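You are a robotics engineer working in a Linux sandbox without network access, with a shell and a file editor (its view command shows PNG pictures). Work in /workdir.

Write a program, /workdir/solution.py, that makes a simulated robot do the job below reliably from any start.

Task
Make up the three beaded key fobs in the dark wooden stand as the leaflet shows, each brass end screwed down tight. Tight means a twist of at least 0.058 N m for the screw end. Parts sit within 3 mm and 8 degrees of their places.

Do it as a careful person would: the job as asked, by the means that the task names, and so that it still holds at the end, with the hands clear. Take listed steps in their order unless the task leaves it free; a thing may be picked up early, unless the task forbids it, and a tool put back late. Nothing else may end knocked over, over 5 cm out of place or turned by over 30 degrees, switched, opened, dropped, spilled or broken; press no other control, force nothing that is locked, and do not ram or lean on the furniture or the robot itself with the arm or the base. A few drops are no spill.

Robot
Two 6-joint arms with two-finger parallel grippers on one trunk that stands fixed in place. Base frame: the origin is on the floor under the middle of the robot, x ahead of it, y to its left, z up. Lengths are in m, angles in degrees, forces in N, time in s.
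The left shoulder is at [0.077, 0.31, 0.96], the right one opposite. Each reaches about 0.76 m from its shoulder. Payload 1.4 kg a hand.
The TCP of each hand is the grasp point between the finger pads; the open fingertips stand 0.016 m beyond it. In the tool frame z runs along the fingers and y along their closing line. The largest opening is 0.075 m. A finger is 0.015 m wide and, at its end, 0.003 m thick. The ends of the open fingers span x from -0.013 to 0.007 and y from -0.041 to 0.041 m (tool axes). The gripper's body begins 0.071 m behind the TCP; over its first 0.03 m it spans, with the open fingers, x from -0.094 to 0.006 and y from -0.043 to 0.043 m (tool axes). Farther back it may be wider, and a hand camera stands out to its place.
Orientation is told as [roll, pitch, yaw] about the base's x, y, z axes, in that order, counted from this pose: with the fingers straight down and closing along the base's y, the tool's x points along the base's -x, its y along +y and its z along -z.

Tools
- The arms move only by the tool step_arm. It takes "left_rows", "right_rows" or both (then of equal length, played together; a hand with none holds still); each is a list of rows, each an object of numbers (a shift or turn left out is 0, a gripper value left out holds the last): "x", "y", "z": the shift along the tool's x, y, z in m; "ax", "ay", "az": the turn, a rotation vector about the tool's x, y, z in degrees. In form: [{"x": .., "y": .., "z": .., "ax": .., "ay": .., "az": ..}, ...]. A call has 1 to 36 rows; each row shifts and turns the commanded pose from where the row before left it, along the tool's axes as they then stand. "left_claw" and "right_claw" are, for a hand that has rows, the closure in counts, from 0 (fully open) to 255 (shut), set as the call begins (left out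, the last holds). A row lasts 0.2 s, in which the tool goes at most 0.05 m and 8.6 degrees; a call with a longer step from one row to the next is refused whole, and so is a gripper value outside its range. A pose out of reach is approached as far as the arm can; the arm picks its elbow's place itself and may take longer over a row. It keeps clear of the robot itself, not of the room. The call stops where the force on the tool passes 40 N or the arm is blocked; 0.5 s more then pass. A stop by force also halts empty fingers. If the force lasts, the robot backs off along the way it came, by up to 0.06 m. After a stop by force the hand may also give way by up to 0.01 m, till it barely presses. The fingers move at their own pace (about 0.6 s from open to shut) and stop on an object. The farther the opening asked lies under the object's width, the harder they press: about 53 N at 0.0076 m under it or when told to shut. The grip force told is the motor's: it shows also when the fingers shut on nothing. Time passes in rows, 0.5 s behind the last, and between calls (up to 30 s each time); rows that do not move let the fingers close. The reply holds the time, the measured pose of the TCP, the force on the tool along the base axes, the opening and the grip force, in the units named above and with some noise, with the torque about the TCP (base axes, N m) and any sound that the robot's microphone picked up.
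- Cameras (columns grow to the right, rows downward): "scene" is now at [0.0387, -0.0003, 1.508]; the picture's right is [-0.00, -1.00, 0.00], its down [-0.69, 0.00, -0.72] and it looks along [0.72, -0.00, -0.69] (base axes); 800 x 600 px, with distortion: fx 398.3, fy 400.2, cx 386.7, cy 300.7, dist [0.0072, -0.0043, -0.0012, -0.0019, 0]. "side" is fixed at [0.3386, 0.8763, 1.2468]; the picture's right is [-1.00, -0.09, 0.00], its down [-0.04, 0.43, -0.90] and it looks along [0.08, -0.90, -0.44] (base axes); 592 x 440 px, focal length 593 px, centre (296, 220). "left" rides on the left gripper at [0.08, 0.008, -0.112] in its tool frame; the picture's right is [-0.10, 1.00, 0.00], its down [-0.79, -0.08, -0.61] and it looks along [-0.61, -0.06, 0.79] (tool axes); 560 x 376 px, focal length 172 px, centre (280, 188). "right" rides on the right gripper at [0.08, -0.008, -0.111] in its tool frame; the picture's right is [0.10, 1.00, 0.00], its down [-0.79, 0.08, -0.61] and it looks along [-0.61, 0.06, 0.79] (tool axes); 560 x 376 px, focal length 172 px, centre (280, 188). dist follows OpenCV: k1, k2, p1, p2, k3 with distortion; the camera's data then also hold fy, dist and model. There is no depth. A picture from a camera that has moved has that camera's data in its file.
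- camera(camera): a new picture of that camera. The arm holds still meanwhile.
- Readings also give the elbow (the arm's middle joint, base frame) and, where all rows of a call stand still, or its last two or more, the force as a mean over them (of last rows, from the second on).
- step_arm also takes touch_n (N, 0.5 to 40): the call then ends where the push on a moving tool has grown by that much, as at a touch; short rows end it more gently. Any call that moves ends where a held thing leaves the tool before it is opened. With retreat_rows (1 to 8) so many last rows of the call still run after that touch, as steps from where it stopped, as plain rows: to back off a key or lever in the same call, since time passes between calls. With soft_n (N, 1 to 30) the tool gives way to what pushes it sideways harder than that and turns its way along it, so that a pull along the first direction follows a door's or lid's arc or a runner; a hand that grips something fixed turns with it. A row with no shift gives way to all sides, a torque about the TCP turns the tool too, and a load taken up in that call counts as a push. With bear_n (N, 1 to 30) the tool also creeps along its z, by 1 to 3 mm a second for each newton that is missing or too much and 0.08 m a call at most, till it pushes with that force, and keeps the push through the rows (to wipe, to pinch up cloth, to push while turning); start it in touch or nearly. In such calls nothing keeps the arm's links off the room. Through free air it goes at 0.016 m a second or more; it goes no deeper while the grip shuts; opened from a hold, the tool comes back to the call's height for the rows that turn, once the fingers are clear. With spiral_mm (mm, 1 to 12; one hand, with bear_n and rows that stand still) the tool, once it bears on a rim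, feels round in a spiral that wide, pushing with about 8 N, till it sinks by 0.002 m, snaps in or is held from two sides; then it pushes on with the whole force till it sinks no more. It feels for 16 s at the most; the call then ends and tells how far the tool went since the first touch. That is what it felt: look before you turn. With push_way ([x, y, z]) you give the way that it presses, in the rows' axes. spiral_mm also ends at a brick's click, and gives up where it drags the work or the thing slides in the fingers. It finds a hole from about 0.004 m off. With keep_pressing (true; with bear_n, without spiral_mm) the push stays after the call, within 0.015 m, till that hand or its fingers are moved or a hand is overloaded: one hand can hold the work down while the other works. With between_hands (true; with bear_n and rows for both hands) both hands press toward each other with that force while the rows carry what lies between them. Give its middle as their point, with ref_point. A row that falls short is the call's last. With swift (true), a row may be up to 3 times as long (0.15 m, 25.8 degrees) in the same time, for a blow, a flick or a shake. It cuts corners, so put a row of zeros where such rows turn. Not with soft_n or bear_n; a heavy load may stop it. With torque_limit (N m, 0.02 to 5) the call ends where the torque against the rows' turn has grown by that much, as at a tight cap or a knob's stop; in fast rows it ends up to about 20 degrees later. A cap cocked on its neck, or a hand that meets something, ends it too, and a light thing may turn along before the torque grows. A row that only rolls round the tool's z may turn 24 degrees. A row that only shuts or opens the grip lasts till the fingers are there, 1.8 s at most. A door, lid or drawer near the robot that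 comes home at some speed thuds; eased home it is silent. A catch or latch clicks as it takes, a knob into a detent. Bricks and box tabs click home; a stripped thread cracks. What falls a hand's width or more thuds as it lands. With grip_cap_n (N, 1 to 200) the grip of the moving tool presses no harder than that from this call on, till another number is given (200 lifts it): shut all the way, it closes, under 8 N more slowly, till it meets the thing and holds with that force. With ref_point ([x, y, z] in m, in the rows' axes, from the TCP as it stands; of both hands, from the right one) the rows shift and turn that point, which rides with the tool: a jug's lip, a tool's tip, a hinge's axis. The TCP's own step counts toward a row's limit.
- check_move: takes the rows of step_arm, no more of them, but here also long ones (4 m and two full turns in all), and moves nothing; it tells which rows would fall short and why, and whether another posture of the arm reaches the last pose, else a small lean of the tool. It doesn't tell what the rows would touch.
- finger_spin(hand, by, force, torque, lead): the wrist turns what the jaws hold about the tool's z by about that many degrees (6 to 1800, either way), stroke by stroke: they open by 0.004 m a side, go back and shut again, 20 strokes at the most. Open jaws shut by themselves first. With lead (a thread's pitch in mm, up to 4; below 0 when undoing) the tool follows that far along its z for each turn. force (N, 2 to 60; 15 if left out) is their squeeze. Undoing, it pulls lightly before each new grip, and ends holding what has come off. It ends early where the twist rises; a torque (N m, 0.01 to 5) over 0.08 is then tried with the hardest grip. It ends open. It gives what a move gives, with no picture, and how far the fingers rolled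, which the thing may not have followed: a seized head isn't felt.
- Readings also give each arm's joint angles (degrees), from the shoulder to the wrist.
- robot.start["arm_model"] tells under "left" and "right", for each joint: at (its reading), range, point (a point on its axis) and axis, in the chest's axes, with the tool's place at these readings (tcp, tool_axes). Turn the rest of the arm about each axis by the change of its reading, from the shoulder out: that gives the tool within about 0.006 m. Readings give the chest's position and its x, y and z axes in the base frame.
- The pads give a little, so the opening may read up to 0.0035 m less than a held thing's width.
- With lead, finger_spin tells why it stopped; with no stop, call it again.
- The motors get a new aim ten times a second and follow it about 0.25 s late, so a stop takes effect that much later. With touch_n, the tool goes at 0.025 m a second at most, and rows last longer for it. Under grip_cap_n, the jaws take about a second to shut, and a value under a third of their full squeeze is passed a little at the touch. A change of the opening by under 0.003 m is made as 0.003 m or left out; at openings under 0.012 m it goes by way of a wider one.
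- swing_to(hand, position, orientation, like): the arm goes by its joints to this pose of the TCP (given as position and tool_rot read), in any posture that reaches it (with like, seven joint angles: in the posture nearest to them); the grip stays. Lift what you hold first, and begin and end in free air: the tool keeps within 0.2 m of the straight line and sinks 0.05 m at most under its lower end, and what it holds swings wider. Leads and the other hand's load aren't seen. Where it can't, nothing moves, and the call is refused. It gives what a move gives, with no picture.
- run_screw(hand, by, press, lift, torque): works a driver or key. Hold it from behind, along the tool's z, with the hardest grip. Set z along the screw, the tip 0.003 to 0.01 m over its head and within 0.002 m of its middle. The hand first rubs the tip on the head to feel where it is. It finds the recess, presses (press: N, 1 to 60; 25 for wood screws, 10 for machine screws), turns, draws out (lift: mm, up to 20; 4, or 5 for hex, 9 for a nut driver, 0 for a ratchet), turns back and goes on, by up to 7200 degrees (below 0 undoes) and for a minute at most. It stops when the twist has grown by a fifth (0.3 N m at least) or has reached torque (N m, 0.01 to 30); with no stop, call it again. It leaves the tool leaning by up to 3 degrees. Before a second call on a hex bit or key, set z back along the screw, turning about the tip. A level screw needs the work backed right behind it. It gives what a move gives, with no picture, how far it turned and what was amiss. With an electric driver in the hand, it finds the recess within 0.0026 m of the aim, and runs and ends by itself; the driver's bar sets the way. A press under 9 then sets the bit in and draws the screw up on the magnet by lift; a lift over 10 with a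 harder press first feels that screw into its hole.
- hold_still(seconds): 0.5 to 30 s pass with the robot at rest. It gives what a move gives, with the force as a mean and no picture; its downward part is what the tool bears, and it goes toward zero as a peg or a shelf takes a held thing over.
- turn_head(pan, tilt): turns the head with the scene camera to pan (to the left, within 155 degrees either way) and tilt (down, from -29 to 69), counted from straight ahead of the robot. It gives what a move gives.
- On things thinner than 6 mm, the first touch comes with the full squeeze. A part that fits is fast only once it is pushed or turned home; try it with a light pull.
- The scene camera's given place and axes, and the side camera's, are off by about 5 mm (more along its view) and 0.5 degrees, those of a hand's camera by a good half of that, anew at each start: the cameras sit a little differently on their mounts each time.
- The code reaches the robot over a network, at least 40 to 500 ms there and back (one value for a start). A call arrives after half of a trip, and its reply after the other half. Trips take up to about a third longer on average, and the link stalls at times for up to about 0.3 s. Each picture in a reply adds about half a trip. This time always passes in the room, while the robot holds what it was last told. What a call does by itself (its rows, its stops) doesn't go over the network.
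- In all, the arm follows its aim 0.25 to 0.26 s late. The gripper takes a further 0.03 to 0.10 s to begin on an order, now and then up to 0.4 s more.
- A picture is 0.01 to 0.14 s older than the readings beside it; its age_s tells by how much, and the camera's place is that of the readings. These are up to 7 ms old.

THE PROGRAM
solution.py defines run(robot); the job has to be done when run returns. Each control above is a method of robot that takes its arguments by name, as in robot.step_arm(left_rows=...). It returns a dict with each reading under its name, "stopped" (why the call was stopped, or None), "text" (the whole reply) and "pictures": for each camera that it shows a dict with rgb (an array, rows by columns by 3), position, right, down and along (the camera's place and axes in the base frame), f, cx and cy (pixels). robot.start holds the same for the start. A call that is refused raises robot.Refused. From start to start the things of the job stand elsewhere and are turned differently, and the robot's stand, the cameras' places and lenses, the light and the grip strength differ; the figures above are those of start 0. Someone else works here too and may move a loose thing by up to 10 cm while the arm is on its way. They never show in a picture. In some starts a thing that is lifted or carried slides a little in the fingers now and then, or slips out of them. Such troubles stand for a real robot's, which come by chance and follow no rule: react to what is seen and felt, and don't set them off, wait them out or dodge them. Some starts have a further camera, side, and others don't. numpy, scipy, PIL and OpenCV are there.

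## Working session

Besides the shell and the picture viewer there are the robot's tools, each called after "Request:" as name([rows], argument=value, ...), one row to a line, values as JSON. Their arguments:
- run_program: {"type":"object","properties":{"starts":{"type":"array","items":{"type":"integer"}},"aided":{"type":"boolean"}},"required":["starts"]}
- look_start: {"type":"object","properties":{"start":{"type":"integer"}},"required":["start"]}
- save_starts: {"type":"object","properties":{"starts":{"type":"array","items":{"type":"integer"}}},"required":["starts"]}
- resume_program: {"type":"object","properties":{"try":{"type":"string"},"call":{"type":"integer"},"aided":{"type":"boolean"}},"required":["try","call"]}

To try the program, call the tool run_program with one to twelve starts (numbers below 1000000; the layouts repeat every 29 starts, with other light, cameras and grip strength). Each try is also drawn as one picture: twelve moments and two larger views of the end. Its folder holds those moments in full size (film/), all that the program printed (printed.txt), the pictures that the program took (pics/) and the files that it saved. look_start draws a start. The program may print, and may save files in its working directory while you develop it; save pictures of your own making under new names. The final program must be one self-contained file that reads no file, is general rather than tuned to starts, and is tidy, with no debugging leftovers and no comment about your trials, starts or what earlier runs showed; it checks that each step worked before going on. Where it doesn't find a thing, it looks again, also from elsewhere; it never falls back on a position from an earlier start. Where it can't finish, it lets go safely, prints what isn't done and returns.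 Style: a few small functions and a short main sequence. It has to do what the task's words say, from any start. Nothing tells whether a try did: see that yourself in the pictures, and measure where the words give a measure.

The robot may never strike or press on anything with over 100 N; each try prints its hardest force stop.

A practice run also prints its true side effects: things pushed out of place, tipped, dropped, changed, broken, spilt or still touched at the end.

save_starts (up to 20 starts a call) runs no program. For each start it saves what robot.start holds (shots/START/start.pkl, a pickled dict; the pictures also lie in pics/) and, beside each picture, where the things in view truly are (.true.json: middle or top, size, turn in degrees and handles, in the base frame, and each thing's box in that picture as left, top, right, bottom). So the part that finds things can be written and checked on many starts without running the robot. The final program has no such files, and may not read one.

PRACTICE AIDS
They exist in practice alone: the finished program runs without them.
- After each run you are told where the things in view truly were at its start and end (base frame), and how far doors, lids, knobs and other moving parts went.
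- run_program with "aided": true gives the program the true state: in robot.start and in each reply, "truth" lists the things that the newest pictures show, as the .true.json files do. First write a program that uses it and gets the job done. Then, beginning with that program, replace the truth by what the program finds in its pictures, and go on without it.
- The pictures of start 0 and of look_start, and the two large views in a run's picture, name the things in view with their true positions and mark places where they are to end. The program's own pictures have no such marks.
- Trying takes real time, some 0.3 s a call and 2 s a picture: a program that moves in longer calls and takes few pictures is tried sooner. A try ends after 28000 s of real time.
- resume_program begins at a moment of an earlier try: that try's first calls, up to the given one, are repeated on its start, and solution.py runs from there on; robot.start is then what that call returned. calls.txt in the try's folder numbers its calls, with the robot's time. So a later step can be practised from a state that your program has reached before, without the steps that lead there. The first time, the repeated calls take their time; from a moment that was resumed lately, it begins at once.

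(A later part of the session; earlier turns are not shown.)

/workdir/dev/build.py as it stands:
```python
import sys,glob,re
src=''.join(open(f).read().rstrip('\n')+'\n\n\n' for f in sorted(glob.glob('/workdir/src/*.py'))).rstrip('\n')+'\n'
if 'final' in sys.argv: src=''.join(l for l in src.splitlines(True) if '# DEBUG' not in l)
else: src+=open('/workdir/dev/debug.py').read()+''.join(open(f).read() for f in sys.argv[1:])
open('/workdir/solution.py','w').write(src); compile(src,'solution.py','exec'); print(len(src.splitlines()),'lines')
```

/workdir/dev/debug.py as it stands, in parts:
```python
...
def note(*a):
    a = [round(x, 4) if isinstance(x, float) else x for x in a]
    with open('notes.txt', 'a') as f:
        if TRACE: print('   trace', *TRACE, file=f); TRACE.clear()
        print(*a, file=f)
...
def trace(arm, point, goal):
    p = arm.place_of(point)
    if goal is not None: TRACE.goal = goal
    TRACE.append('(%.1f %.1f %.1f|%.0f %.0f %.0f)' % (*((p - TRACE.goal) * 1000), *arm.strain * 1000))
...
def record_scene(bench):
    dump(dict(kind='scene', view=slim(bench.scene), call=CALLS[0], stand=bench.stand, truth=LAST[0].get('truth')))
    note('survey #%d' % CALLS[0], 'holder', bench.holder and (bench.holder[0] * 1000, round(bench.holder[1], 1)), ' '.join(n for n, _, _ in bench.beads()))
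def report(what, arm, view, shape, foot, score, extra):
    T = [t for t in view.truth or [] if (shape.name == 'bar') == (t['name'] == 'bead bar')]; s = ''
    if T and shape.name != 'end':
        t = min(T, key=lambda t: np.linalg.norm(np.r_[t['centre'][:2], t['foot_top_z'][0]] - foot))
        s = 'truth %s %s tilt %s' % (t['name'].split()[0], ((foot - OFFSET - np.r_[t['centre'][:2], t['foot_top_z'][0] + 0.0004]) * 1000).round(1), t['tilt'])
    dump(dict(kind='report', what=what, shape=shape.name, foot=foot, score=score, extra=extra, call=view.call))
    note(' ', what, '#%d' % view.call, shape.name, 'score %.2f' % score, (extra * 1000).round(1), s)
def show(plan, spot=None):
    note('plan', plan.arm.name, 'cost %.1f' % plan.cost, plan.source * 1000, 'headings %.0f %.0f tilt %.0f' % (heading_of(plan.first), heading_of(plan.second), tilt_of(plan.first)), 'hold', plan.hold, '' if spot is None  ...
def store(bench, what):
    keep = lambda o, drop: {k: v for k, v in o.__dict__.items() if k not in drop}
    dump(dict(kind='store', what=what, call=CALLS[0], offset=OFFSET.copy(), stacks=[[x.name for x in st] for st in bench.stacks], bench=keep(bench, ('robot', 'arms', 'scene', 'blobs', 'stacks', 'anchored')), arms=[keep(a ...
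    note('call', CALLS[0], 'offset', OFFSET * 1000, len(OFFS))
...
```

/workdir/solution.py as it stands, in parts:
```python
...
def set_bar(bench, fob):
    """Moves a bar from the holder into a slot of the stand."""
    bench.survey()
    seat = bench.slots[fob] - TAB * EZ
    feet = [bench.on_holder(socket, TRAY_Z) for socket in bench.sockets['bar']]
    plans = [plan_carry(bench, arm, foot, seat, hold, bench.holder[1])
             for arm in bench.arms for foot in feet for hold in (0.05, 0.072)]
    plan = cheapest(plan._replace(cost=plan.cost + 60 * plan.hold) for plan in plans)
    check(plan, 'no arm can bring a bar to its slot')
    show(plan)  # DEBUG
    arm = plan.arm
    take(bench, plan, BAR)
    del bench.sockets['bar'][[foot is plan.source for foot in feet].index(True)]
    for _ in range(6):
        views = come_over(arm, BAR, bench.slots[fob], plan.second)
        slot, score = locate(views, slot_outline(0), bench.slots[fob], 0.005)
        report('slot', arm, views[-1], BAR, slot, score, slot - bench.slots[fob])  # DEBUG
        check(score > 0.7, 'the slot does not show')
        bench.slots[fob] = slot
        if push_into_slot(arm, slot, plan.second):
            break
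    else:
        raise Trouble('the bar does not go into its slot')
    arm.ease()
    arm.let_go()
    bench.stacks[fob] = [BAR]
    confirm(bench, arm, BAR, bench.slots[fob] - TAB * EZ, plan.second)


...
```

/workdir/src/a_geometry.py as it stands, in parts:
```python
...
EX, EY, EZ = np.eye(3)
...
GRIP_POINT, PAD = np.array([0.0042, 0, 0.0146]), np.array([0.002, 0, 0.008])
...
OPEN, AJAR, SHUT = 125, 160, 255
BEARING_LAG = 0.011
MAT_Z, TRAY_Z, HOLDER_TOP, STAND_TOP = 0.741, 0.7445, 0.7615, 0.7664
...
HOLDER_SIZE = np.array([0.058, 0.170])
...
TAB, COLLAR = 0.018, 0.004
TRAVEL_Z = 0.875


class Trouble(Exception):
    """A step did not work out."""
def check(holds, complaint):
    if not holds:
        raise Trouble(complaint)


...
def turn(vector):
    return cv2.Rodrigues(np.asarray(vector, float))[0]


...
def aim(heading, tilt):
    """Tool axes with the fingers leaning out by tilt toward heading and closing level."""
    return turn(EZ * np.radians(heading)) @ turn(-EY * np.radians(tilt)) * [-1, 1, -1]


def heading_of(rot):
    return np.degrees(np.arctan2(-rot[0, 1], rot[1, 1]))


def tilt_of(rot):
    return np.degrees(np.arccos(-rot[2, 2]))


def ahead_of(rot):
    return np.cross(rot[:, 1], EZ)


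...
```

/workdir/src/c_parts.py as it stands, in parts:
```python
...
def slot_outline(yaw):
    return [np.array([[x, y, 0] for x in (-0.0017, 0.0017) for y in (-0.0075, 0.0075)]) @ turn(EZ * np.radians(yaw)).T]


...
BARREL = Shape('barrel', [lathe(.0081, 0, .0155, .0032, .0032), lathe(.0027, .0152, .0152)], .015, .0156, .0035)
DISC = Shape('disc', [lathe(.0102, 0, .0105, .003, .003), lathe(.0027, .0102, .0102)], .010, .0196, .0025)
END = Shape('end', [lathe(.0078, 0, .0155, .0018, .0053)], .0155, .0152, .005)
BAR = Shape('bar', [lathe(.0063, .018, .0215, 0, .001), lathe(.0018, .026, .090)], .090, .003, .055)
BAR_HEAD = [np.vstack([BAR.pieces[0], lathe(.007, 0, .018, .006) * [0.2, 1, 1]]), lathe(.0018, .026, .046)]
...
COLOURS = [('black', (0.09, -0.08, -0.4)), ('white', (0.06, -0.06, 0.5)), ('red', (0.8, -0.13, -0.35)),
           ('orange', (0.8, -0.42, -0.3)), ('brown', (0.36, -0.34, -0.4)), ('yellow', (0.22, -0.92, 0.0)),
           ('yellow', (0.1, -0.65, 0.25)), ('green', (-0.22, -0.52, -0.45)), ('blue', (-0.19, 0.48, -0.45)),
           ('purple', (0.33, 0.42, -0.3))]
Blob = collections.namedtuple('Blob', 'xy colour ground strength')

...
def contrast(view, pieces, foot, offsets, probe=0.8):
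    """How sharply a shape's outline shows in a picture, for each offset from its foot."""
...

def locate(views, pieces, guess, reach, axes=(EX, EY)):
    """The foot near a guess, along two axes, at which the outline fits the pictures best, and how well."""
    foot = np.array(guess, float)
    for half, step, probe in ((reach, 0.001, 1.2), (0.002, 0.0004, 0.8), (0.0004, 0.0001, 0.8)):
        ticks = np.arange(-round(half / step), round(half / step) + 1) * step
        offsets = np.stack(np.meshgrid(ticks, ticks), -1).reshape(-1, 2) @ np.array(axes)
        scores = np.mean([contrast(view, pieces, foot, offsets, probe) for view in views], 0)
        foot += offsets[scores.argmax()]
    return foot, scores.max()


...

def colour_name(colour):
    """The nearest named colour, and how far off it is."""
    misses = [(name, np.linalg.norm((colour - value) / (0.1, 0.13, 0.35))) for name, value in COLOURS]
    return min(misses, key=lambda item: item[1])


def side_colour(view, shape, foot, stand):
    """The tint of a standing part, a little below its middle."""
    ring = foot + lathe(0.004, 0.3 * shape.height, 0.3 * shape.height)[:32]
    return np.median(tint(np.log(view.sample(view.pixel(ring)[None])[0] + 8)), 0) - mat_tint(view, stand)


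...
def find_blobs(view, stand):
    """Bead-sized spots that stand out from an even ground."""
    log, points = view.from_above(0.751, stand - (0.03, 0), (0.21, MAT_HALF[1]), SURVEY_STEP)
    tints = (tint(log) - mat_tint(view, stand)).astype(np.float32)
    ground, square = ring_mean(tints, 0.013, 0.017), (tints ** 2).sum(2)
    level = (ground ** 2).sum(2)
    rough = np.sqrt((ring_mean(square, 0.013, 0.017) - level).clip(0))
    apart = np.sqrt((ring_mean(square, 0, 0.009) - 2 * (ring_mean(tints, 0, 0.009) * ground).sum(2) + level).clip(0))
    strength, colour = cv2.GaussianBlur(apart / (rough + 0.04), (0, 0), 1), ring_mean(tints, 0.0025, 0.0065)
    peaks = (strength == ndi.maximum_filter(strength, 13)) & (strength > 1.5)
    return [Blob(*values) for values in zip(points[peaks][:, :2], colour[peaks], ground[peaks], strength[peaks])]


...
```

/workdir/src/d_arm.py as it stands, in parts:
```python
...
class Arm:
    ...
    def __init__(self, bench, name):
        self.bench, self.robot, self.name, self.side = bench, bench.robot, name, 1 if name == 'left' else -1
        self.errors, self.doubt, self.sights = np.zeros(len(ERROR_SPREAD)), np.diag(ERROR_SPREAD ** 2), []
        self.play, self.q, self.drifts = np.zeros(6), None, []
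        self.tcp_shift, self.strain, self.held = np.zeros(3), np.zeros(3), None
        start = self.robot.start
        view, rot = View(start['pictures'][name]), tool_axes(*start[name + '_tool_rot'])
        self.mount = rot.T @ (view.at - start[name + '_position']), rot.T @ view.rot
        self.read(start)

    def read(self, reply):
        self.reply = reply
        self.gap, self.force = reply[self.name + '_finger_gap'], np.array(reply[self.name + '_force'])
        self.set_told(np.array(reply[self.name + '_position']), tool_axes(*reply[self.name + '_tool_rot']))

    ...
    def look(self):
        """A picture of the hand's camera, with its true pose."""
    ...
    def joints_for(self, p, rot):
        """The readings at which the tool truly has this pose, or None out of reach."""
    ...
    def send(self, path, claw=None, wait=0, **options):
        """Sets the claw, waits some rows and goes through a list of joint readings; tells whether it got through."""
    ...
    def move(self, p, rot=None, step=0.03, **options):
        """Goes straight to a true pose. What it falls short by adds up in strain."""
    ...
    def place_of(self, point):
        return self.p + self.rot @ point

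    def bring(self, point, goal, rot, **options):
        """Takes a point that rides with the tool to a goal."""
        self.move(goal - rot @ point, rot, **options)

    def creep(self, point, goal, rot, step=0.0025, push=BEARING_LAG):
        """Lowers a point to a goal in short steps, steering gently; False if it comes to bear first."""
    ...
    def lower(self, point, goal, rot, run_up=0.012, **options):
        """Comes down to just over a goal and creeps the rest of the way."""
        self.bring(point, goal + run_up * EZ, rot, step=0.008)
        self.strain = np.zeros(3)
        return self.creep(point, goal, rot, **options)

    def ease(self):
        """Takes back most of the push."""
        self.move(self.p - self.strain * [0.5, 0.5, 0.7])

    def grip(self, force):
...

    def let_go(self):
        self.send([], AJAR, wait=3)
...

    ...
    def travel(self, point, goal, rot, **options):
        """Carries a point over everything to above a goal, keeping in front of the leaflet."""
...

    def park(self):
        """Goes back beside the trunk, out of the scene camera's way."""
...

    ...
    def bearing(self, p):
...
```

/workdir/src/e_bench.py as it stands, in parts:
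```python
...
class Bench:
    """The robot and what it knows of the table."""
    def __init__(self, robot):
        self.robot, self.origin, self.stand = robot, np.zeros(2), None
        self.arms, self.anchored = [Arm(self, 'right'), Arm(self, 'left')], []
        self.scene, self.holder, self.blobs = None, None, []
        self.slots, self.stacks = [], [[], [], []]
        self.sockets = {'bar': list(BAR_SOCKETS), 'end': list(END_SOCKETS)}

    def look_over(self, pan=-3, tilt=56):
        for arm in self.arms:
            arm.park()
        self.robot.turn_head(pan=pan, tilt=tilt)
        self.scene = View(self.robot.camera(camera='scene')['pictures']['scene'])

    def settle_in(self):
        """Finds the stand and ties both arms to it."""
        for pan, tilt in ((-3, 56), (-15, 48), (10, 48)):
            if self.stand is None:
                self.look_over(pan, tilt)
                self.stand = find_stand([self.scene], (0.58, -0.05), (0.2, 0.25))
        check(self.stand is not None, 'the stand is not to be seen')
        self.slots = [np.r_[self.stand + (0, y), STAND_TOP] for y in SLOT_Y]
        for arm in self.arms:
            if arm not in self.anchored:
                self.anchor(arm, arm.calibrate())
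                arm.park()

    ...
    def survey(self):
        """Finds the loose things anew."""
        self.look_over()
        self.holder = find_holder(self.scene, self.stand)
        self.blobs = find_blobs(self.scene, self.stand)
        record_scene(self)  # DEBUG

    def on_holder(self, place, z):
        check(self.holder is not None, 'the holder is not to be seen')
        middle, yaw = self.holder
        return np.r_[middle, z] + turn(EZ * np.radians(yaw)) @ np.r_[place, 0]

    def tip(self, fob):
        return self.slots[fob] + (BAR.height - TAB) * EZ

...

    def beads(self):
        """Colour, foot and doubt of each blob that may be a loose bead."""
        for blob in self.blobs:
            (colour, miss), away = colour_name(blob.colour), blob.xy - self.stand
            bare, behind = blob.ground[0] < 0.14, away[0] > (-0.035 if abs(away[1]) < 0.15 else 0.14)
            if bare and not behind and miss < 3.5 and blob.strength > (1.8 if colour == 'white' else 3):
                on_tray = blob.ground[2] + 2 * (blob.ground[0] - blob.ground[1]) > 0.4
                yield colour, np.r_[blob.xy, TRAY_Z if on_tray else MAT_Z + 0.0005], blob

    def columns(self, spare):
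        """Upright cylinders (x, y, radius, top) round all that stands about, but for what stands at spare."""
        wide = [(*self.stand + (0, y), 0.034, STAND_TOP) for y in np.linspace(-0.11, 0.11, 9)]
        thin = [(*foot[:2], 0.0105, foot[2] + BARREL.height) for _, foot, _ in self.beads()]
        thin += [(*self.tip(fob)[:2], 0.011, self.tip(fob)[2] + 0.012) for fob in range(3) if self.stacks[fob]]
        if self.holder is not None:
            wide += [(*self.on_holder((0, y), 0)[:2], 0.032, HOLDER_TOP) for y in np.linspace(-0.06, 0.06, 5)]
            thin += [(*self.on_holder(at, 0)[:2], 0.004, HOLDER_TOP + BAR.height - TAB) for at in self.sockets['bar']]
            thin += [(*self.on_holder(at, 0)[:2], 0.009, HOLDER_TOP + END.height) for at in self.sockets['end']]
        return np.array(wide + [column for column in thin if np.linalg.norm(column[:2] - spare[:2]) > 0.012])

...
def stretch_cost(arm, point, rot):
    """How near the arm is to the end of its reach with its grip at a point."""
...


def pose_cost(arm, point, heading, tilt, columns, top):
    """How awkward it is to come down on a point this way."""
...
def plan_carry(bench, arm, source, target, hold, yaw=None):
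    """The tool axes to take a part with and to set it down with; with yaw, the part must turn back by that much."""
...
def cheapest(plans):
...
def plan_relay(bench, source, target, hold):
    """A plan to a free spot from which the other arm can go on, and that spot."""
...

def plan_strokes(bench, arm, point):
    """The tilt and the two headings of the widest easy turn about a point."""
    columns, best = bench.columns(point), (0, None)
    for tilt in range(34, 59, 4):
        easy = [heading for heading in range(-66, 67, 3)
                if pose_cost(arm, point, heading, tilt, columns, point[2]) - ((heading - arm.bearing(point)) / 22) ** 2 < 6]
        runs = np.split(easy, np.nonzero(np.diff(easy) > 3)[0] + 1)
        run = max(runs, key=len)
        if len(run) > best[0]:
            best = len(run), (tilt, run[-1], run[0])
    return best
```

```bash
cd /workdir; python3 - <<'E'
def rep(a,b):
    global s
    assert a in s, a
    s=s.replace(a,b)
def between(a,b,new):
    global s
    i=s.index(a); j=s.index(b,i); s=s[:i]+new+s[j:]
p='src/c_parts.py'; s=open(p).read()
between("def colour_name(","def side_colour(",'''def colour_miss(colour, name):
    return min(np.linalg.norm((colour - value) / (0.1, 0.13, 0.35)) for other, value in COLOURS if other == name)


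def colour_name(colour):
    return min((name for name, _ in COLOURS), key=lambda name: colour_miss(colour, name))


''')
rep("def locate(views","""def shows(view, pieces, foot):
    return contrast(view, pieces, foot, np.zeros((1, 3)))[0]


def locate(views""")
rep("Blob = collections.namedtuple('Blob', 'xy colour ground strength')","Blob = collections.namedtuple('Blob', 'foot colour ground strength')")
rep("    return [Blob(*values) for values in zip(points[peaks][:, :2], colour[peaks], ground[peaks], strength[peaks])]",
"""    points[..., 2] = np.where(ground[..., 2] + 2 * (ground[..., 0] - ground[..., 1]) > 0.4, TRAY_Z, MAT_Z + 0.0005)
    return [Blob(*values) for values in zip(points[peaks], colour[peaks], ground[peaks], strength[peaks])]""")
open(p,'w').write(s)

p='src/e_bench.py'; s=open(p).read()
between("    def beads(self):","    def columns(",'''    def is_bead(self, blob):
        """Whether a blob is coloured like a bead and lies on a tray or the mat, off the holder and the leaflet."""
        name, away = colour_name(blob.colour), blob.foot[:2] - self.stand
        if self.holder is not None:
            local = turn(-EZ * np.radians(self.holder[1]))[:2, :2] @ (blob.foot[:2] - self.holder[0])
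            if np.all(np.abs(local) < HOLDER_SIZE / 2 + (0.012, 0.008)):
                return False
        return (blob.ground[0] < 0.24 and away[0] < (-0.035 if abs(away[1]) < 0.15 else 0.16)
                and colour_miss(blob.colour, name) < 3.5 and blob.strength > (1.7 if name == 'white' else 2.6))

''')
rep("self.blobs = find_blobs(self.scene, self.stand)","self.beads = [blob for blob in find_blobs(self.scene, self.stand) if self.is_bead(blob)]")
rep("self.scene, self.holder, self.blobs = None, None, []","self.scene, self.holder, self.beads, self.tried = None, None, [], []")
rep("thin = [(*foot[:2], 0.0105, foot[2] + BARREL.height) for _, foot, _ in self.beads()]","thin = [(*bead.foot[:2], 0.0105, bead.foot[2] + BARREL.height) for bead in self.beads]")
rep('''        """Finds the loose things anew."""
        self.look_over()
''','''        """Finds the loose things anew, with the head turned another way after each failed try."""
        self.look_over(*HEAD_POSES[len(self.tried) % len(HEAD_POSES)])
''')
rep("    def look_over(self, pan=-3, tilt=56):","    def look_over(self, pan, tilt):")
rep("for pan, tilt in ((-3, 56), (-15, 48), (10, 48)):\n            if self.stand is None:\n                self.look_over(pan, tilt)","for pose in HEAD_POSES:\n            if self.stand is None:\n                self.look_over(*pose)")
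rep("    def tip(self, fob):",'''    def tries_at(self, foot):
        return sum(np.linalg.norm(foot - place) < 0.015 for place in self.tried)

    def tip(self, fob):''')
between("def plan_strokes(","    return best",'''def plan_strokes(bench, arm, point, tilts):
    """The width, the tilt and the two headings of the widest easy turn about a point."""
    columns, best = bench.columns(point), (0, 0, 0, 0)
    for tilt in tilts:
        easy = [heading for heading in range(-66, 67, 3) if pose_cost(arm, point, heading, tilt, columns, point[2] + 0.03)
                - ((heading - arm.bearing(point)) / 22) ** 2 < 6]
        run = max(np.split(easy, np.nonzero(np.diff(easy) > 3)[0] + 1), key=len)
        if len(run) and run[-1] - run[0] > best[0]:
            best = run[-1] - run[0], tilt, run[-1], run[0]
''')
open(p,'w').write(s)
p='src/a_geometry.py'; s=open(p).read()
rep("TRAVEL_Z = 0.875","TRAVEL_Z = 0.875\nHEAD_POSES = ((-3, 56), (-3, 56), (-16, 50), (10, 50))")
open(p,'w').write(s)
p='dev/debug.py'; s=open(p).read()
rep("' '.join(n for n, _, _ in bench.beads())","' '.join(colour_name(b.colour) for b in bench.beads)")
rep("'blobs', 'stacks'","'beads', 'stacks'")
open(p,'w').write(s)
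p='src/d_arm.py'; s=open(p).read()
rep("self.tcp_shift, self.strain, self.held = np.zeros(3), np.zeros(3), None","self.tcp_shift, self.strain, self.held, self.errand = np.zeros(3), np.zeros(3), None, None")
open(p,'w').write(s)
E
cat > src/f_steps.py <<'E'
# ---------------------------------------------------------------- taking and setting down

def sight(bench, plan, shape):
    """Comes in over a part; returns its foot as the hand's camera finds it, and the pictures."""
    arm, foot, views = plan.arm, plan.source, []
    bench.tried.append(foot)
    aside = min((way * 0.06 * plan.first[:, 1] for way in (1, -1)), key=lambda shift: stretch_cost(
        arm, foot + shift + 0.1 * EZ, plan.first) + 10 * max(foot[0] + shift[0] - bench.stand[0], 0) + abs(foot[1] + shift[1]))
    aside = aside if shape is BAR else np.zeros(3)
    arm.travel(GRIP_POINT, foot + aside, plan.first, claw=OPEN)
    for offset, reach in ((aside + 0.08 * EZ, 0.015), (0.055 * EZ if shape is BAR else 0.04 * EZ, 0.006)):
        arm.bring(GRIP_POINT, foot + offset + plan.hold * EZ, plan.first, step=0.015)
        views.append(arm.look())
        foot = locate(views, shape.pieces, foot, reach)[0]
        report('sight', arm, views[-1], shape, foot, shows(views[-1], shape.pieces, foot), foot - plan.source)  # DEBUG
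        check(shows(views[-1], shape.pieces, foot) > 0.38, f'no {shape.name} is where it was seen')
    return foot, views


def grasp(plan, shape, foot):
    """Closes the fingers on a standing part and notes where its foot is in the hand."""
    arm = plan.arm
    check(arm.lower(GRIP_POINT, foot + plan.hold * EZ, plan.first), 'the fingers met something')
    arm.grip(60 if shape is BAR else 20)
    check(abs(arm.gap - shape.gap) < 0.002, f'the fingers did not close on the {shape.name}')
    arm.look()
    arm.held, arm.errand = arm.rot.T @ (foot - arm.p) * [1, 0, 1], (shape, foot, plan.first)
    note('held', arm.held * 1000, 'aside', (arm.rot.T @ (foot - arm.p))[1] * 1000, 'gap', arm.gap)  # DEBUG


def check_held(arm):
    shape = arm.errand[0]
    check(abs(arm.gap - shape.gap) < (0.0015 if shape is BAR else 0.003), f'the {shape.name} slipped out of the fingers')


def follow_held(arm):
    """Looks at the held part and follows it if it has slid; returns the picture."""
    shape, view, foot = arm.errand[0], arm.look(), arm.place_of(arm.held)
    seen, score = locate([view], BAR_HEAD if shape is BAR else shape.pieces, foot, 0.006, (arm.rot[:, 1], EZ))
    aside, rise = (seen - foot) @ arm.rot[:, 1], (seen - foot)[2]
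    report('in hand', arm, view, shape, foot, score, np.array([0, aside, rise]))  # DEBUG
    check_held(arm)
    if score > 0.55:
        arm.held = arm.held + 0.6 * aside * EY + arm.rot[2] * rise * (shape is not BAR and abs(rise) > 0.0014)
    return view


def come_over(arm, goal, rot):
    """Carries the held part to just over a goal, and returns two pictures taken on the way down."""
    arm.travel(arm.held, goal, rot)
    views = []
    for rise in (0.028, 0.012):
        arm.bring(arm.held, goal + rise * EZ, rot, step=0.012)
        views.append(follow_held(arm))
    return views


def put_down(arm, spot, rot):
    """Stands the held part on a level place, or a bar in a socket."""
    if arm.errand[0] is BAR:
        come_over(arm, np.r_[spot[:2], HOLDER_TOP], rot)
        push_into_slot(arm, np.r_[spot[:2], HOLDER_TOP], rot)
    else:
        come_over(arm, spot + 0.012 * EZ, rot)
        arm.lower(arm.held, spot, rot, push=0.007)
    arm.ease()
    arm.let_go()


def drag(arm, centre, way, stops):
    """Slides the bearing part along a line through a centre, from stop to stop, till it sinks."""
    level = arm.p[2]
    for stop in stops:
        push = np.sign(stop) * way
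        while (arm.place_of(arm.held) - centre) @ push < abs(stop) and arm.strain @ push < 0.022:
            astray = (centre - arm.place_of(arm.held)) * (EX + EY - way)
            arm.move(arm.p + 0.0014 * push + 0.4 * astray - 0.0002 * EZ * (arm.strain[2] > -BEARING_LAG))
            trace(arm, arm.held, None)  # DEBUG
            if arm.p[2] < level - 0.0018:
                arm.move(arm.p - arm.strain * [0.8, 0.8, 0])
                return True
    return False


def look_back(arm, foot, rot):
    """Draws the open hand up from a part and gives pictures of it, from two heights."""
    for rise in (0.05, 0.08):
        goal = np.r_[foot[:2], max(foot[2] + rise, arm.place_of(GRIP_POINT)[2] + 0.025)]
        if arm.joints_for(goal - rot @ GRIP_POINT, rot) is not None:
            arm.bring(GRIP_POINT, goal, rot, step=0.012)
        yield arm.look()


def stands(view, shape, foot, low, high):
    """Whether a part shows in its place, no lower and no higher than that."""
    across = view.tool[1][:, 1]
    seen, score = locate([view], shape.pieces, foot, 0.006, (across, EZ))
    report('confirm', None, view, shape, foot, score, np.array([0, (seen - foot) @ across, (seen - foot)[2]]))  # DEBUG
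    return score > 0.5 and abs((seen - foot) @ across) < 0.003 and low < (seen - foot)[2] < high


# ---------------------------------------------------------------- bars

def push_into_slot(arm, slot, rot):
    """Lowers the held bar well into a slot, dragging it across or along where it catches."""
    goal = slot - (TAB - 0.002) * EZ
    arm.lower(arm.held, goal - 0.0006 * EX, rot, run_up=TAB + 0.006, step=0.002, push=0.007)
    for _ in range(4):
        depth = slot[2] - arm.place_of(arm.held)[2]
        note('depth', depth * 1000)  # DEBUG
        check_held(arm)
        if depth > 0.009:
            return True
        way, reach = (EX, 0.005) if depth < 0.0025 else (EY, 0.004)
        if not drag(arm, slot, way, reach * np.array([0.7, -0.7, 1, -1])):
            return False
        arm.strain[2] = max(arm.strain[2], -0.003)
        arm.creep(arm.held, goal, rot, step=0.002, push=0.008)
    return False


def draw_bar(bench, plan):
    """Takes a bar out of the holder, and sets the grip right by the socket that it leaves."""
    arm, foot = plan.arm, sight(bench, plan, BAR)[0]
    grasp(plan, BAR, foot)
    p, rot = arm.p, arm.rot
    arm.move(arm.p + 0.036 * EZ, step=0.008)
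    view = arm.look()
    socket, score = locate([view], slot_outline(bench.holder[1]), np.r_[foot[:2], HOLDER_TOP], 0.005)
    report('socket', arm, view, BAR, socket, score, socket - foot)  # DEBUG
    if score > 0.75:
        foot = np.r_[socket[:2], foot[2]]
        arm.held, arm.errand = rot.T @ (foot - p) * [1, 0, 1], (BAR, foot, plan.first)


def plan_from_holder(bench, kind, z, target, holds, yaw=None):
    """The easiest plan for a part in the holder, and its socket."""
    options = [(plan_carry(bench, arm, bench.on_holder(socket, z), target, hold, yaw), socket)
               for arm in bench.arms for socket in bench.sockets[kind] for hold in holds]
    plan, socket = min(options, key=lambda item: item[0].cost + 60 * item[0].hold + 20 * bench.tries_at(item[0].source))
    check(plan.cost < np.inf, f'no arm can bring a {kind} to its place')
    show(plan)  # DEBUG
    return plan, socket


def set_bar(bench, fob):
    """Moves a bar from the holder into a slot of the stand."""
    bench.survey()
    check(bench.holder is not None, 'the holder is not to be seen')
    plan, socket = plan_from_holder(bench, 'bar', TRAY_Z, bench.slots[fob] - TAB * EZ, (0.05, 0.072), bench.holder[1])
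    arm = plan.arm
    draw_bar(bench, plan)
    for _ in range(5):
        views = come_over(arm, bench.slots[fob], plan.second)
        slot, score = locate(views, slot_outline(0), bench.slots[fob], 0.005)
        report('slot', arm, views[-1], BAR, slot, score, slot - bench.slots[fob])  # DEBUG
        check(score > 0.7, 'the slot does not show')
        bench.slots[fob] = slot
        if push_into_slot(arm, slot, plan.second):
            break
    else:
        raise Trouble('the bar does not go into its slot')
    arm.ease()
    arm.let_go()
    bench.sockets['bar'].remove(socket)
    bench.stacks[fob] = [BAR]
    foot = slot - TAB * EZ
    note('BAR OK', any(stands(view, BAR, foot, -0.002, 0.0045) for view in look_back(arm, foot, plan.second)))  # DEBUG


# ---------------------------------------------------------------- beads

def plan_bead(bench, colour, shape, seat):
    """A plan for the likeliest such bead, and the spot to leave it on if the other arm has to go on with it."""
    def doubt(bead):
        return bench.tries_at(bead.foot) + 1.5 * (colour_name(bead.colour) != colour)

    found = [bead for bead in bench.beads if colour_miss(bead.colour, colour) < 5]
    found = [bead for bead in found if doubt(bead) == min(map(doubt, found))]
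    check(found, f'no {colour} {shape.name} bead is to be seen')
    if colour in ('white', 'yellow'):
        found = [(max if shape is DISC else min)(found, key=lambda bead: bead.colour[2] - bead.ground[2])]
    plan = cheapest(plan_carry(bench, arm, bead.foot, seat, shape.hold) for arm in bench.arms for bead in found)
    if plan and plan.cost < 14:
        return plan, None
    cost, relay, spot = plan_relay(bench, found[0].foot, seat, shape.hold)
    if plan and plan.cost < cost + 6:
        return plan, None
    check(cost < np.inf, f'no arm can bring the {colour} bead to its bar')
    return relay, spot


def take_bead(bench, plan, colour, shape):
    """Picks up a bead once the hand's camera has shown it to be of the right colour and shape."""
    foot, views = sight(bench, plan, shape)
    seen, other = side_colour(views[0], shape, foot, bench.stand), DISC if shape is BARREL else BARREL
    ratio = locate(views, other.pieces, foot, 0.004)[1] / locate(views, shape.pieces, foot, 0.001)[1]
    note('colour', colour, shape.name, seen, colour_name(seen), ratio)  # DEBUG
    check(colour_name(seen) == colour and ratio < 1, f'that is no {colour} {shape.name} bead')
    grasp(plan, shape, foot)


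def thread(bench, arm, fob, rot):
    """Lowers the held bead over the tip of a bar."""
    tip = bench.tip(fob)
    for shift in (-0.0007, -0.0027, 0.0013, -0.0007, -0.0045, 0.0035):
        come_over(arm, tip, rot)
        if arm.lower(arm.held, tip + shift * ahead_of(rot) - 0.008 * EZ, rot, run_up=0.016, push=0.009):
            return check_held(arm)
        note('blocked at', (arm.place_of(arm.held) - tip) * 1000)  # DEBUG
    raise Trouble('the bead does not go over the tip')


def add_bead(bench, fob, colour, shape):
    """Finds a bead and threads it onto a bar, by way of the mat where one arm cannot do it."""
    seat = bench.seat(fob, len(bench.stacks[fob]))
    for _ in range(3):
        bench.survey()
        plan, spot = plan_bead(bench, colour, shape, seat + 0.004 * EZ)
        show(plan, spot)  # DEBUG
        take_bead(bench, plan, colour, shape)
        if spot is None:
            break
        put_down(plan.arm, spot, plan.second)
    else:
        raise Trouble('the bead does not come within reach')
    arm = plan.arm
    thread(bench, arm, fob, plan.second)
    arm.bring(arm.held, (seat + arm.place_of(arm.held)) / 2, plan.second, step=0.004)
    arm.bring(arm.held, seat + 0.004 * EZ, plan.second, step=0.004)
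    note('release', (arm.place_of(arm.held) - seat) * 1000, arm.gap)  # DEBUG
    arm.let_go()
    bench.stacks[fob].append(shape)
    for view in look_back(arm, seat, plan.second):  # DEBUG
        seen = side_colour(view, shape, seat, bench.stand)  # DEBUG
        note('BEAD OK', colour, stands(view, shape, seat, -0.003, 0.003), seen, colour_name(seen), colour_miss(seen, colour))  # DEBUG


# ---------------------------------------------------------------- brass ends

def arc(arm, point, centre, tilt, start, end):
    """Joint readings that turn the hand from one heading to another, with a point of it kept at a centre."""
    headings = np.linspace(start, end, int(abs(end - start) / 7) + 2)[1:]
    path = [arm.joints_for(centre - aim(heading, tilt) @ point, aim(heading, tilt)) for heading in headings]
    check(all(q is not None for q in path), 'a turn is out of reach')
    return path


def lifts_the_beads(bench, arm, fob):
    """Pulls lightly at the held end and sees whether the bar and its beads come along."""
    centre, top, foot = arm.place_of(arm.held), bench.stacks[fob][-1], bench.seat(fob, len(bench.stacks[fob]) - 1)
    for _ in range(10):
        if arm.place_of(arm.held)[2] < centre[2] + 0.005:
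            arm.move(arm.p + 0.004 * EZ)
    view, lifted = arm.look(), arm.place_of(arm.held)[2] - centre[2]
    seen, score = locate([view], top.pieces[:1], foot + lifted / 2 * EZ, 0.007, (arm.rot[:, 1], EZ))
    report('pull', arm, view, top, foot, score, np.array([lifted, 0, (seen - foot)[2]]))  # DEBUG
    return seen[2] - foot[2] > lifted / 2


def start_thread(bench, arm, fob, tilt):
    """Sets the held end on the tip and turns it till it has caught the thread."""
    tip = bench.tip(fob)
    width, _, first, last = plan_strokes(bench, arm, tip + END.hold * EZ, [tilt])
    check(width > 20, 'the brass end cannot be turned')
    first, last = (first + last) / 2 + np.array([0.5, -0.5]) * min(width, 80)
    note('first stroke', first, last, tilt)  # DEBUG
    come_over(arm, tip, aim(last, tilt))
    for shift in (-0.0007, -0.0025, 0.0012, -0.0007, -0.004, 0.003):
        rot = aim(first, tilt)
        come_over(arm, tip, rot)
        arm.lower(arm.held, tip + shift * ahead_of(rot) - 0.008 * EZ, rot, run_up=0.016, push=0.009)
        foot = arm.place_of(arm.held)
        note('set on', (foot - tip) * 1000, arm.strain * 1000)  # DEBUG
        arm.send(arc(arm, arm.held, np.r_[tip[:2], foot[2]], tilt, first, last))
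        note('turned', (arm.place_of(arm.held) - tip) * 1000)  # DEBUG
        check_held(arm)
        if lifts_the_beads(bench, arm, fob):
            arm.strain = np.zeros(3)
            arm.creep(arm.held, np.r_[tip[:2], foot[2]], aim(last, tilt), push=0.012)
            note('back down', (arm.place_of(arm.held) - tip) * 1000)  # DEBUG
            return
    raise Trouble('the brass end does not catch the thread')


def add_end(bench, fob):
    """Takes a brass end from the holder and starts it on a bar."""
    bench.survey()
    check(bench.holder is not None, 'the holder is not to be seen')
    plan, socket = plan_from_holder(bench, 'end', HOLDER_TOP, bench.tip(fob), [END.hold])
    grasp(plan, END, sight(bench, plan, END)[0])
    start_thread(bench, plan.arm, fob, tilt_of(plan.second))
    plan.arm.let_go()
    bench.sockets['end'].remove(socket)


def stroke(arm, centre, tilt, start, end, **options):
    """Takes the end afresh and turns it clockwise; returns by how many degrees."""
    rot = aim(start, tilt)
    arm.send(arc(arm, PAD, centre, tilt, heading_of(arm.rot), start), AJAR, wait=2)
    for _ in range(5):
        if np.abs(arm.place_of(PAD) - centre).max() > 0.0013:
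            arm.bring(PAD, centre, rot)
    here = arm.place_of(PAD)
    arm.send(arc(arm, PAD, np.r_[centre[:2], here[2]], tilt, start, end), SHUT, wait=5, grip_cap_n=30, **options)
    note('stroke', (here - centre) * 1000, (arm.place_of(PAD) - centre) * 1000, 'gap', arm.gap, 'by', start - heading_of(arm.rot), arm.reply[arm.name + '_torque'], arm.reply.get('sound', ''))  # DEBUG
    check(abs(arm.gap - END.gap) < 0.002, 'the brass end is not between the fingers')
    return start - heading_of(arm.rot)


def tighten(bench, fob):
    """Turns an end that has caught its thread, stroke by stroke, till it stops and the fingers slip on it."""
    centre = bench.tip(fob) + 0.0028 * EZ
    (width, tilt, start, end), arm = max(((plan_strokes(bench, arm, centre - 0.006 * EZ, range(34, 59, 4)), arm)
                                          for arm in bench.arms), key=lambda item: item[0][0])
    check(width > 20, 'no arm can turn the brass end')
    note('strokes', arm.name, tilt, start, end)  # DEBUG
    for other in bench.arms:
        if other is not arm:
            other.park()
    middle, views = (start + end) / 2, []
    arm.travel(GRIP_POINT, centre, aim(middle, tilt), claw=AJAR)
    for heading in (end, middle, start):
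        arm.send(arc(arm, PAD, centre + 0.026 * EZ, tilt, heading_of(arm.rot), heading))
        views.append(arm.look())
    foot, score = locate(views, END.pieces, bench.tip(fob) - 0.003 * EZ, 0.004)
    report('end on', arm, views[-1], END, foot, score, foot - bench.tip(fob))  # DEBUG
    arm.bring(PAD, centre, aim(start, tilt), step=0.005)
    total, stops = 0.0, 0
    while (stops < 2 or total < 1500) and total < 3400:
        total += max(stroke(arm, centre, tilt, start, end, torque_limit=0.08), 40)
        stops = stops + 1 if arm.reply['stopped'] else 0
    note('total', total, stops)  # DEBUG
    stroke(arm, centre, tilt, middle + 15, middle - 15)
    arm.let_go()
    foot = bench.tip(fob) - 0.0068 * EZ
    for view in look_back(arm, foot, arm.rot):  # DEBUG
        note('END OK', stands(view, END, foot, -0.003, 0.002))  # DEBUG
E
cat > src/z_main.py <<'E'
# ---------------------------------------------------------------- the job

FOBS = ([('black', DISC), ('orange', BARREL), ('white', DISC), ('orange', BARREL), ('black', DISC)],
        [('blue', BARREL), ('white', BARREL), ('red', BARREL), ('blue', BARREL)],
        [('green', BARREL), ('yellow', BARREL), ('brown', BARREL), ('green', BARREL)])


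def free_hand(arm):
    """Puts a part that is still held back where it came from, opens the fingers and parks."""
    try:
        if arm.held is not None:
            check_held(arm)
            put_down(arm, *arm.errand[1:])
    except Trouble:
        pass
    arm.let_go()
    try:
        arm.park()
    except Trouble as trouble:
        print(f'The {arm.name} arm is not parked: {trouble}')


def attempt(bench, what, step, *arguments):
    """Does a step, starting it over when it goes wrong."""
    bench.tried = []
    for _ in range(6):
        note('=====', what, 't', bench.arms[0].reply['time_s'], bench.arms[1].reply['time_s'])  # DEBUG
        store(bench, what)  # DEBUG
        try:
            return step(bench, *arguments)
        except Trouble as trouble:
            print(f'{what}: {trouble}')
            note('TROUBLE', what, trouble)  # DEBUG
            bench.tried.append(np.zeros(3))
            for arm in bench.arms:
                free_hand(arm)
    raise Trouble(f'{what} is not done')


def run(robot):
    bench = Bench(robot)
    try:
        attempt(bench, 'finding the stand', Bench.settle_in)
        for fob in range(3):
            attempt(bench, f'bar {fob + 1}', set_bar, fob)
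        for level in range(5):
            for fob, beads in enumerate(FOBS):
                if level < len(beads):
                    attempt(bench, f'bead {level + 1} of fob {fob + 1}', add_bead, fob, *beads[level])
        for fob in range(3):
            attempt(bench, f'brass end {fob + 1}', add_end, fob)
            attempt(bench, f'tightening brass end {fob + 1}', tighten, fob)
    except Trouble as trouble:
        print('The fobs are not finished:', trouble)
    for arm in bench.arms:
        free_hand(arm)
E
python3 - <<'E'
p='/workdir/src/e_bench.py'; s=open(p).read()
s=s.replace("self.look_over(*HEAD_POSES[len(self.tried) % len(HEAD_POSES)])","self.look_over(*HEAD_POSES[self.failures % len(HEAD_POSES)])").replace("self.scene, self.holder, self.beads, self.tried = None, None, [], []","self.scene, self.holder, self.beads, self.tried, self.failures = None, None, [], [], 0")
s=s.replace("        check(self.holder is not None, 'the holder is not to be seen')\n        middle, yaw","        middle, yaw")
open(p,'w').write(s)
p='/workdir/src/z_main.py'; s=open(p).read()
s=s.replace("    for _ in range(6):\n        note(","    for bench.failures in range(6):\n        note(").replace("            bench.tried.append(np.zeros(3))\n","")
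open(p,'w').write(s)
E
python3 dev/build.py; python3 -m pyflakes solution.py 2>&1 | head
```

```text
1260 lines
python3.13: No module named pyflakes
```

```bash
cd /workdir && wc -l src/*.py dev/*.py && cat src/a_geometry.py src/z_main.py
```

```text
   112 src/a_geometry.py
   146 src/b_pictures.py
   129 src/c_parts.py
   248 src/d_arm.py
   170 src/e_bench.py
   338 src/f_steps.py
    55 src/z_main.py
    33 dev/base0.py
     5 dev/build.py
    46 dev/cal2.py
    26 dev/cal3.py
    27 dev/cal4.py
     6 dev/cal5.py
    30 dev/cal6.py
    25 dev/cal7.py
   316 dev/core.py
    44 dev/dbg.py
    60 dev/debug.py
    25 dev/e1.py
    19 dev/e10.py
    39 dev/e11.py
    23 dev/e2.py
    10 dev/e3.py
    16 dev/e4.py
    16 dev/e5.py
    19 dev/e6.py
    17 dev/e7.py
    29 dev/e8.py
    17 dev/e9.py
    47 dev/fitkin.py
    21 dev/geo.py
   117 dev/grid.py
    71 dev/grid2.py
    89 dev/kin.py
    30 dev/lab.py
    15 dev/rect.py
    33 dev/replay.py
    28 dev/see0.py
    19 dev/show.py
    22 dev/sil.py
    31 dev/t1.py
  2569 total
"""Makes up three beaded key fobs: bars into the stand, beads layer by layer, brass ends screwed tight."""
import collections
import copy
import itertools

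import cv2
import numpy as np
from scipy import ndimage as ndi
from scipy.spatial.transform import Rotation

EX, EY, EZ = np.eye(3)

JOINT_RANGE = np.radians([[-148, 173], [-88, 118], [2, 175], [-88, 88], [2, 178], [-118, 118]])
JOINT_PLAY = np.radians([0.11, 0, 0, 0, 0.04, 0.04])
# Spread of an arm's errors: base turn and shift, camera shift and turn, joint offsets, gains and play.
ERROR_SPREAD = np.r_[[0.02] * 3, [0.02] * 3, [0.003] * 3, [0.006] * 3, [0.03] * 6, [0.006] * 6, [0.5] * 6]
FINGERTIP = np.array([0.0073, 0, 0.0116])
GRIP_POINT, PAD = np.array([0.0042, 0, 0.0146]), np.array([0.002, 0, 0.008])
# Balls (x, y, z, radius; tool axes) round the camera, its bracket, the body and the half-open fingers.
HAND = np.array([[.087, 0, -.121, .022], [.05, 0, -.125, .02], [-.008, .03, -.085, .016], [-.008, -.03, -.085, .016],
                 [0, .021, .008, .004], [0, -.021, .008, .004], [-.002, .025, -.012, .008], [-.002, -.025, -.012, .008]])
OPEN, AJAR, SHUT = 125, 160, 255
BEARING_LAG = 0.011

MAT_Z, TRAY_Z, HOLDER_TOP, STAND_TOP = 0.741, 0.7445, 0.7615, 0.7664
MAT_PITCH = np.array([0.02593, 0.02533])
MAT_HALF = np.array([0.24, 0.40])
SURVEY_STEP = 0.0015
STAND_DOT = np.array([-0.018, 0.1105])
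SLOT_Y = (0.075, 0.0, -0.075)
HOLDER_SIZE = np.array([0.058, 0.170])
BAR_SOCKETS = [(0.009, y) for y in (0.05, 0.0, -0.05)]
END_SOCKETS = [(-0.014, y) for y in (0.028, -0.022, -0.072)]
TAB, COLLAR = 0.018, 0.004
TRAVEL_Z = 0.875
HEAD_POSES = ((-3, 56), (-3, 56), (-16, 50), (10, 50))


class Trouble(Exception):
    """A step did not work out."""


def check(holds, complaint):
    if not holds:
        raise Trouble(complaint)


# ---------------------------------------------------------------- geometry

def turn(vector):
    return cv2.Rodrigues(np.asarray(vector, float))[0]


def turn_of(matrix):
    return Rotation.from_matrix(matrix).as_rotvec()


def tool_axes(roll, pitch, yaw):
    return Rotation.from_euler('xyz', [roll, pitch, yaw], degrees=True).as_matrix() * [-1, 1, -1]


def aim(heading, tilt):
    """Tool axes with the fingers leaning out by tilt toward heading and closing level."""
    return turn(EZ * np.radians(heading)) @ turn(-EY * np.radians(tilt)) * [-1, 1, -1]


def heading_of(rot):
    return np.degrees(np.arctan2(-rot[0, 1], rot[1, 1]))


def tilt_of(rot):
    return np.degrees(np.arccos(-rot[2, 2]))


def ahead_of(rot):
    return np.cross(rot[:, 1], EZ)


def shoulder(side):
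    return np.array([0.06, 0.3 * side, 0.96])


def forward(side, q):
    """TCP, tool axes, and a point on and the axis of each joint."""
    points = np.array([[0, 0, 0], [.02, 0, 0], [.02, 0, .264], [-.04, 0, .509], [-.04, 0, .583], [-.04, 0, .583]])
    axes = np.array([-side * EZ, EY, EY, EY, -side * EX, EY])
    rot, shift = np.eye(3), shoulder(side)
    for j in range(6):
        step = turn(axes[j] * q[j])
        point, points[j], axes[j] = points[j].copy(), rot @ points[j] + shift, rot @ axes[j]
        shift, rot = shift + rot @ (point - step @ point), rot @ step
    return rot @ [0.004, -side * 0.1663, 0.583] + shift, rot @ np.array([EX, side * EZ, -side * EY]).T, points, axes


def inverse(side, p, rot):
    """Joint angles for a tool pose, or None out of reach."""
    wrist = p - 0.1663 * rot[:, 2] - 0.044 * rot[:, 0] - shoulder(side)
    azimuth = np.arctan2(wrist[1], wrist[0])
    m = turn(-EZ * azimuth) @ rot @ np.array([EX, side * EZ, -side * EY])
    pitch = np.arctan2(-side * m[0, 1], -side * m[2, 1]) % (2 * np.pi)
    x, z = np.hypot(*wrist[:2]) - 0.02 - 0.074 * np.sin(pitch), wrist[2] - 0.074 * np.cos(pitch)
    upper, lower, crank = 0.264, np.hypot(0.06, 0.245), np.arctan2(0.06, 0.245)
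    cosine = (x * x + z * z - upper ** 2 - lower ** 2) / (2 * upper * lower)
    if abs(cosine) > 1:
        return None
    bend = np.arccos(cosine)
    lift = np.arctan2(x, z) - np.arctan2(lower * np.sin(bend), upper + lower * np.cos(bend))
    q = np.array([-side * azimuth, lift, bend + crank, pitch - lift - bend - crank,
                  np.arccos(np.clip(m[1, 1], -1, 1)), np.arctan2(-side * m[1, 0], side * m[1, 2])])
    return q if np.all((q > JOINT_RANGE[:, 0]) & (q < JOINT_RANGE[:, 1])) else None


# ---------------------------------------------------------------- the job

FOBS = ([('black', DISC), ('orange', BARREL), ('white', DISC), ('orange', BARREL), ('black', DISC)],
        [('blue', BARREL), ('white', BARREL), ('red', BARREL), ('blue', BARREL)],
        [('green', BARREL), ('yellow', BARREL), ('brown', BARREL), ('green', BARREL)])


def free_hand(arm):
    """Puts a part that is still held back where it came from, opens the fingers and parks."""
    try:
        if arm.held is not None:
            check_held(arm)
            put_down(arm, *arm.errand[1:])
    except Trouble:
        pass
    arm.let_go()
    try:
        arm.park()
    except Trouble as trouble:
        print(f'The {arm.name} arm is not parked: {trouble}')


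def attempt(bench, what, step, *arguments):
    """Does a step, starting it over when it goes wrong."""
    bench.tried = []
    for bench.failures in range(6):
        note('=====', what, 't', bench.arms[0].reply['time_s'], bench.arms[1].reply['time_s'])  # DEBUG
        store(bench, what)  # DEBUG
        try:
            return step(bench, *arguments)
        except Trouble as trouble:
            print(f'{what}: {trouble}')
            note('TROUBLE', what, trouble)  # DEBUG
            for arm in bench.arms:
                free_hand(arm)
    raise Trouble(f'{what} is not done')


def run(robot):
    bench = Bench(robot)
    try:
        attempt(bench, 'finding the stand', Bench.settle_in)
        for fob in range(3):
            attempt(bench, f'bar {fob + 1}', set_bar, fob)
        for level in range(5):
            for fob, beads in enumerate(FOBS):
                if level < len(beads):
                    attempt(bench, f'bead {level + 1} of fob {fob + 1}', add_bead, fob, *beads[level])
        for fob in range(3):
            attempt(bench, f'brass end {fob + 1}', add_end, fob)
            attempt(bench, f'tightening brass end {fob + 1}', tighten, fob)
    except Trouble as trouble:
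        print('The fobs are not finished:', trouble)
    for arm in bench.arms:
        free_hand(arm)
```

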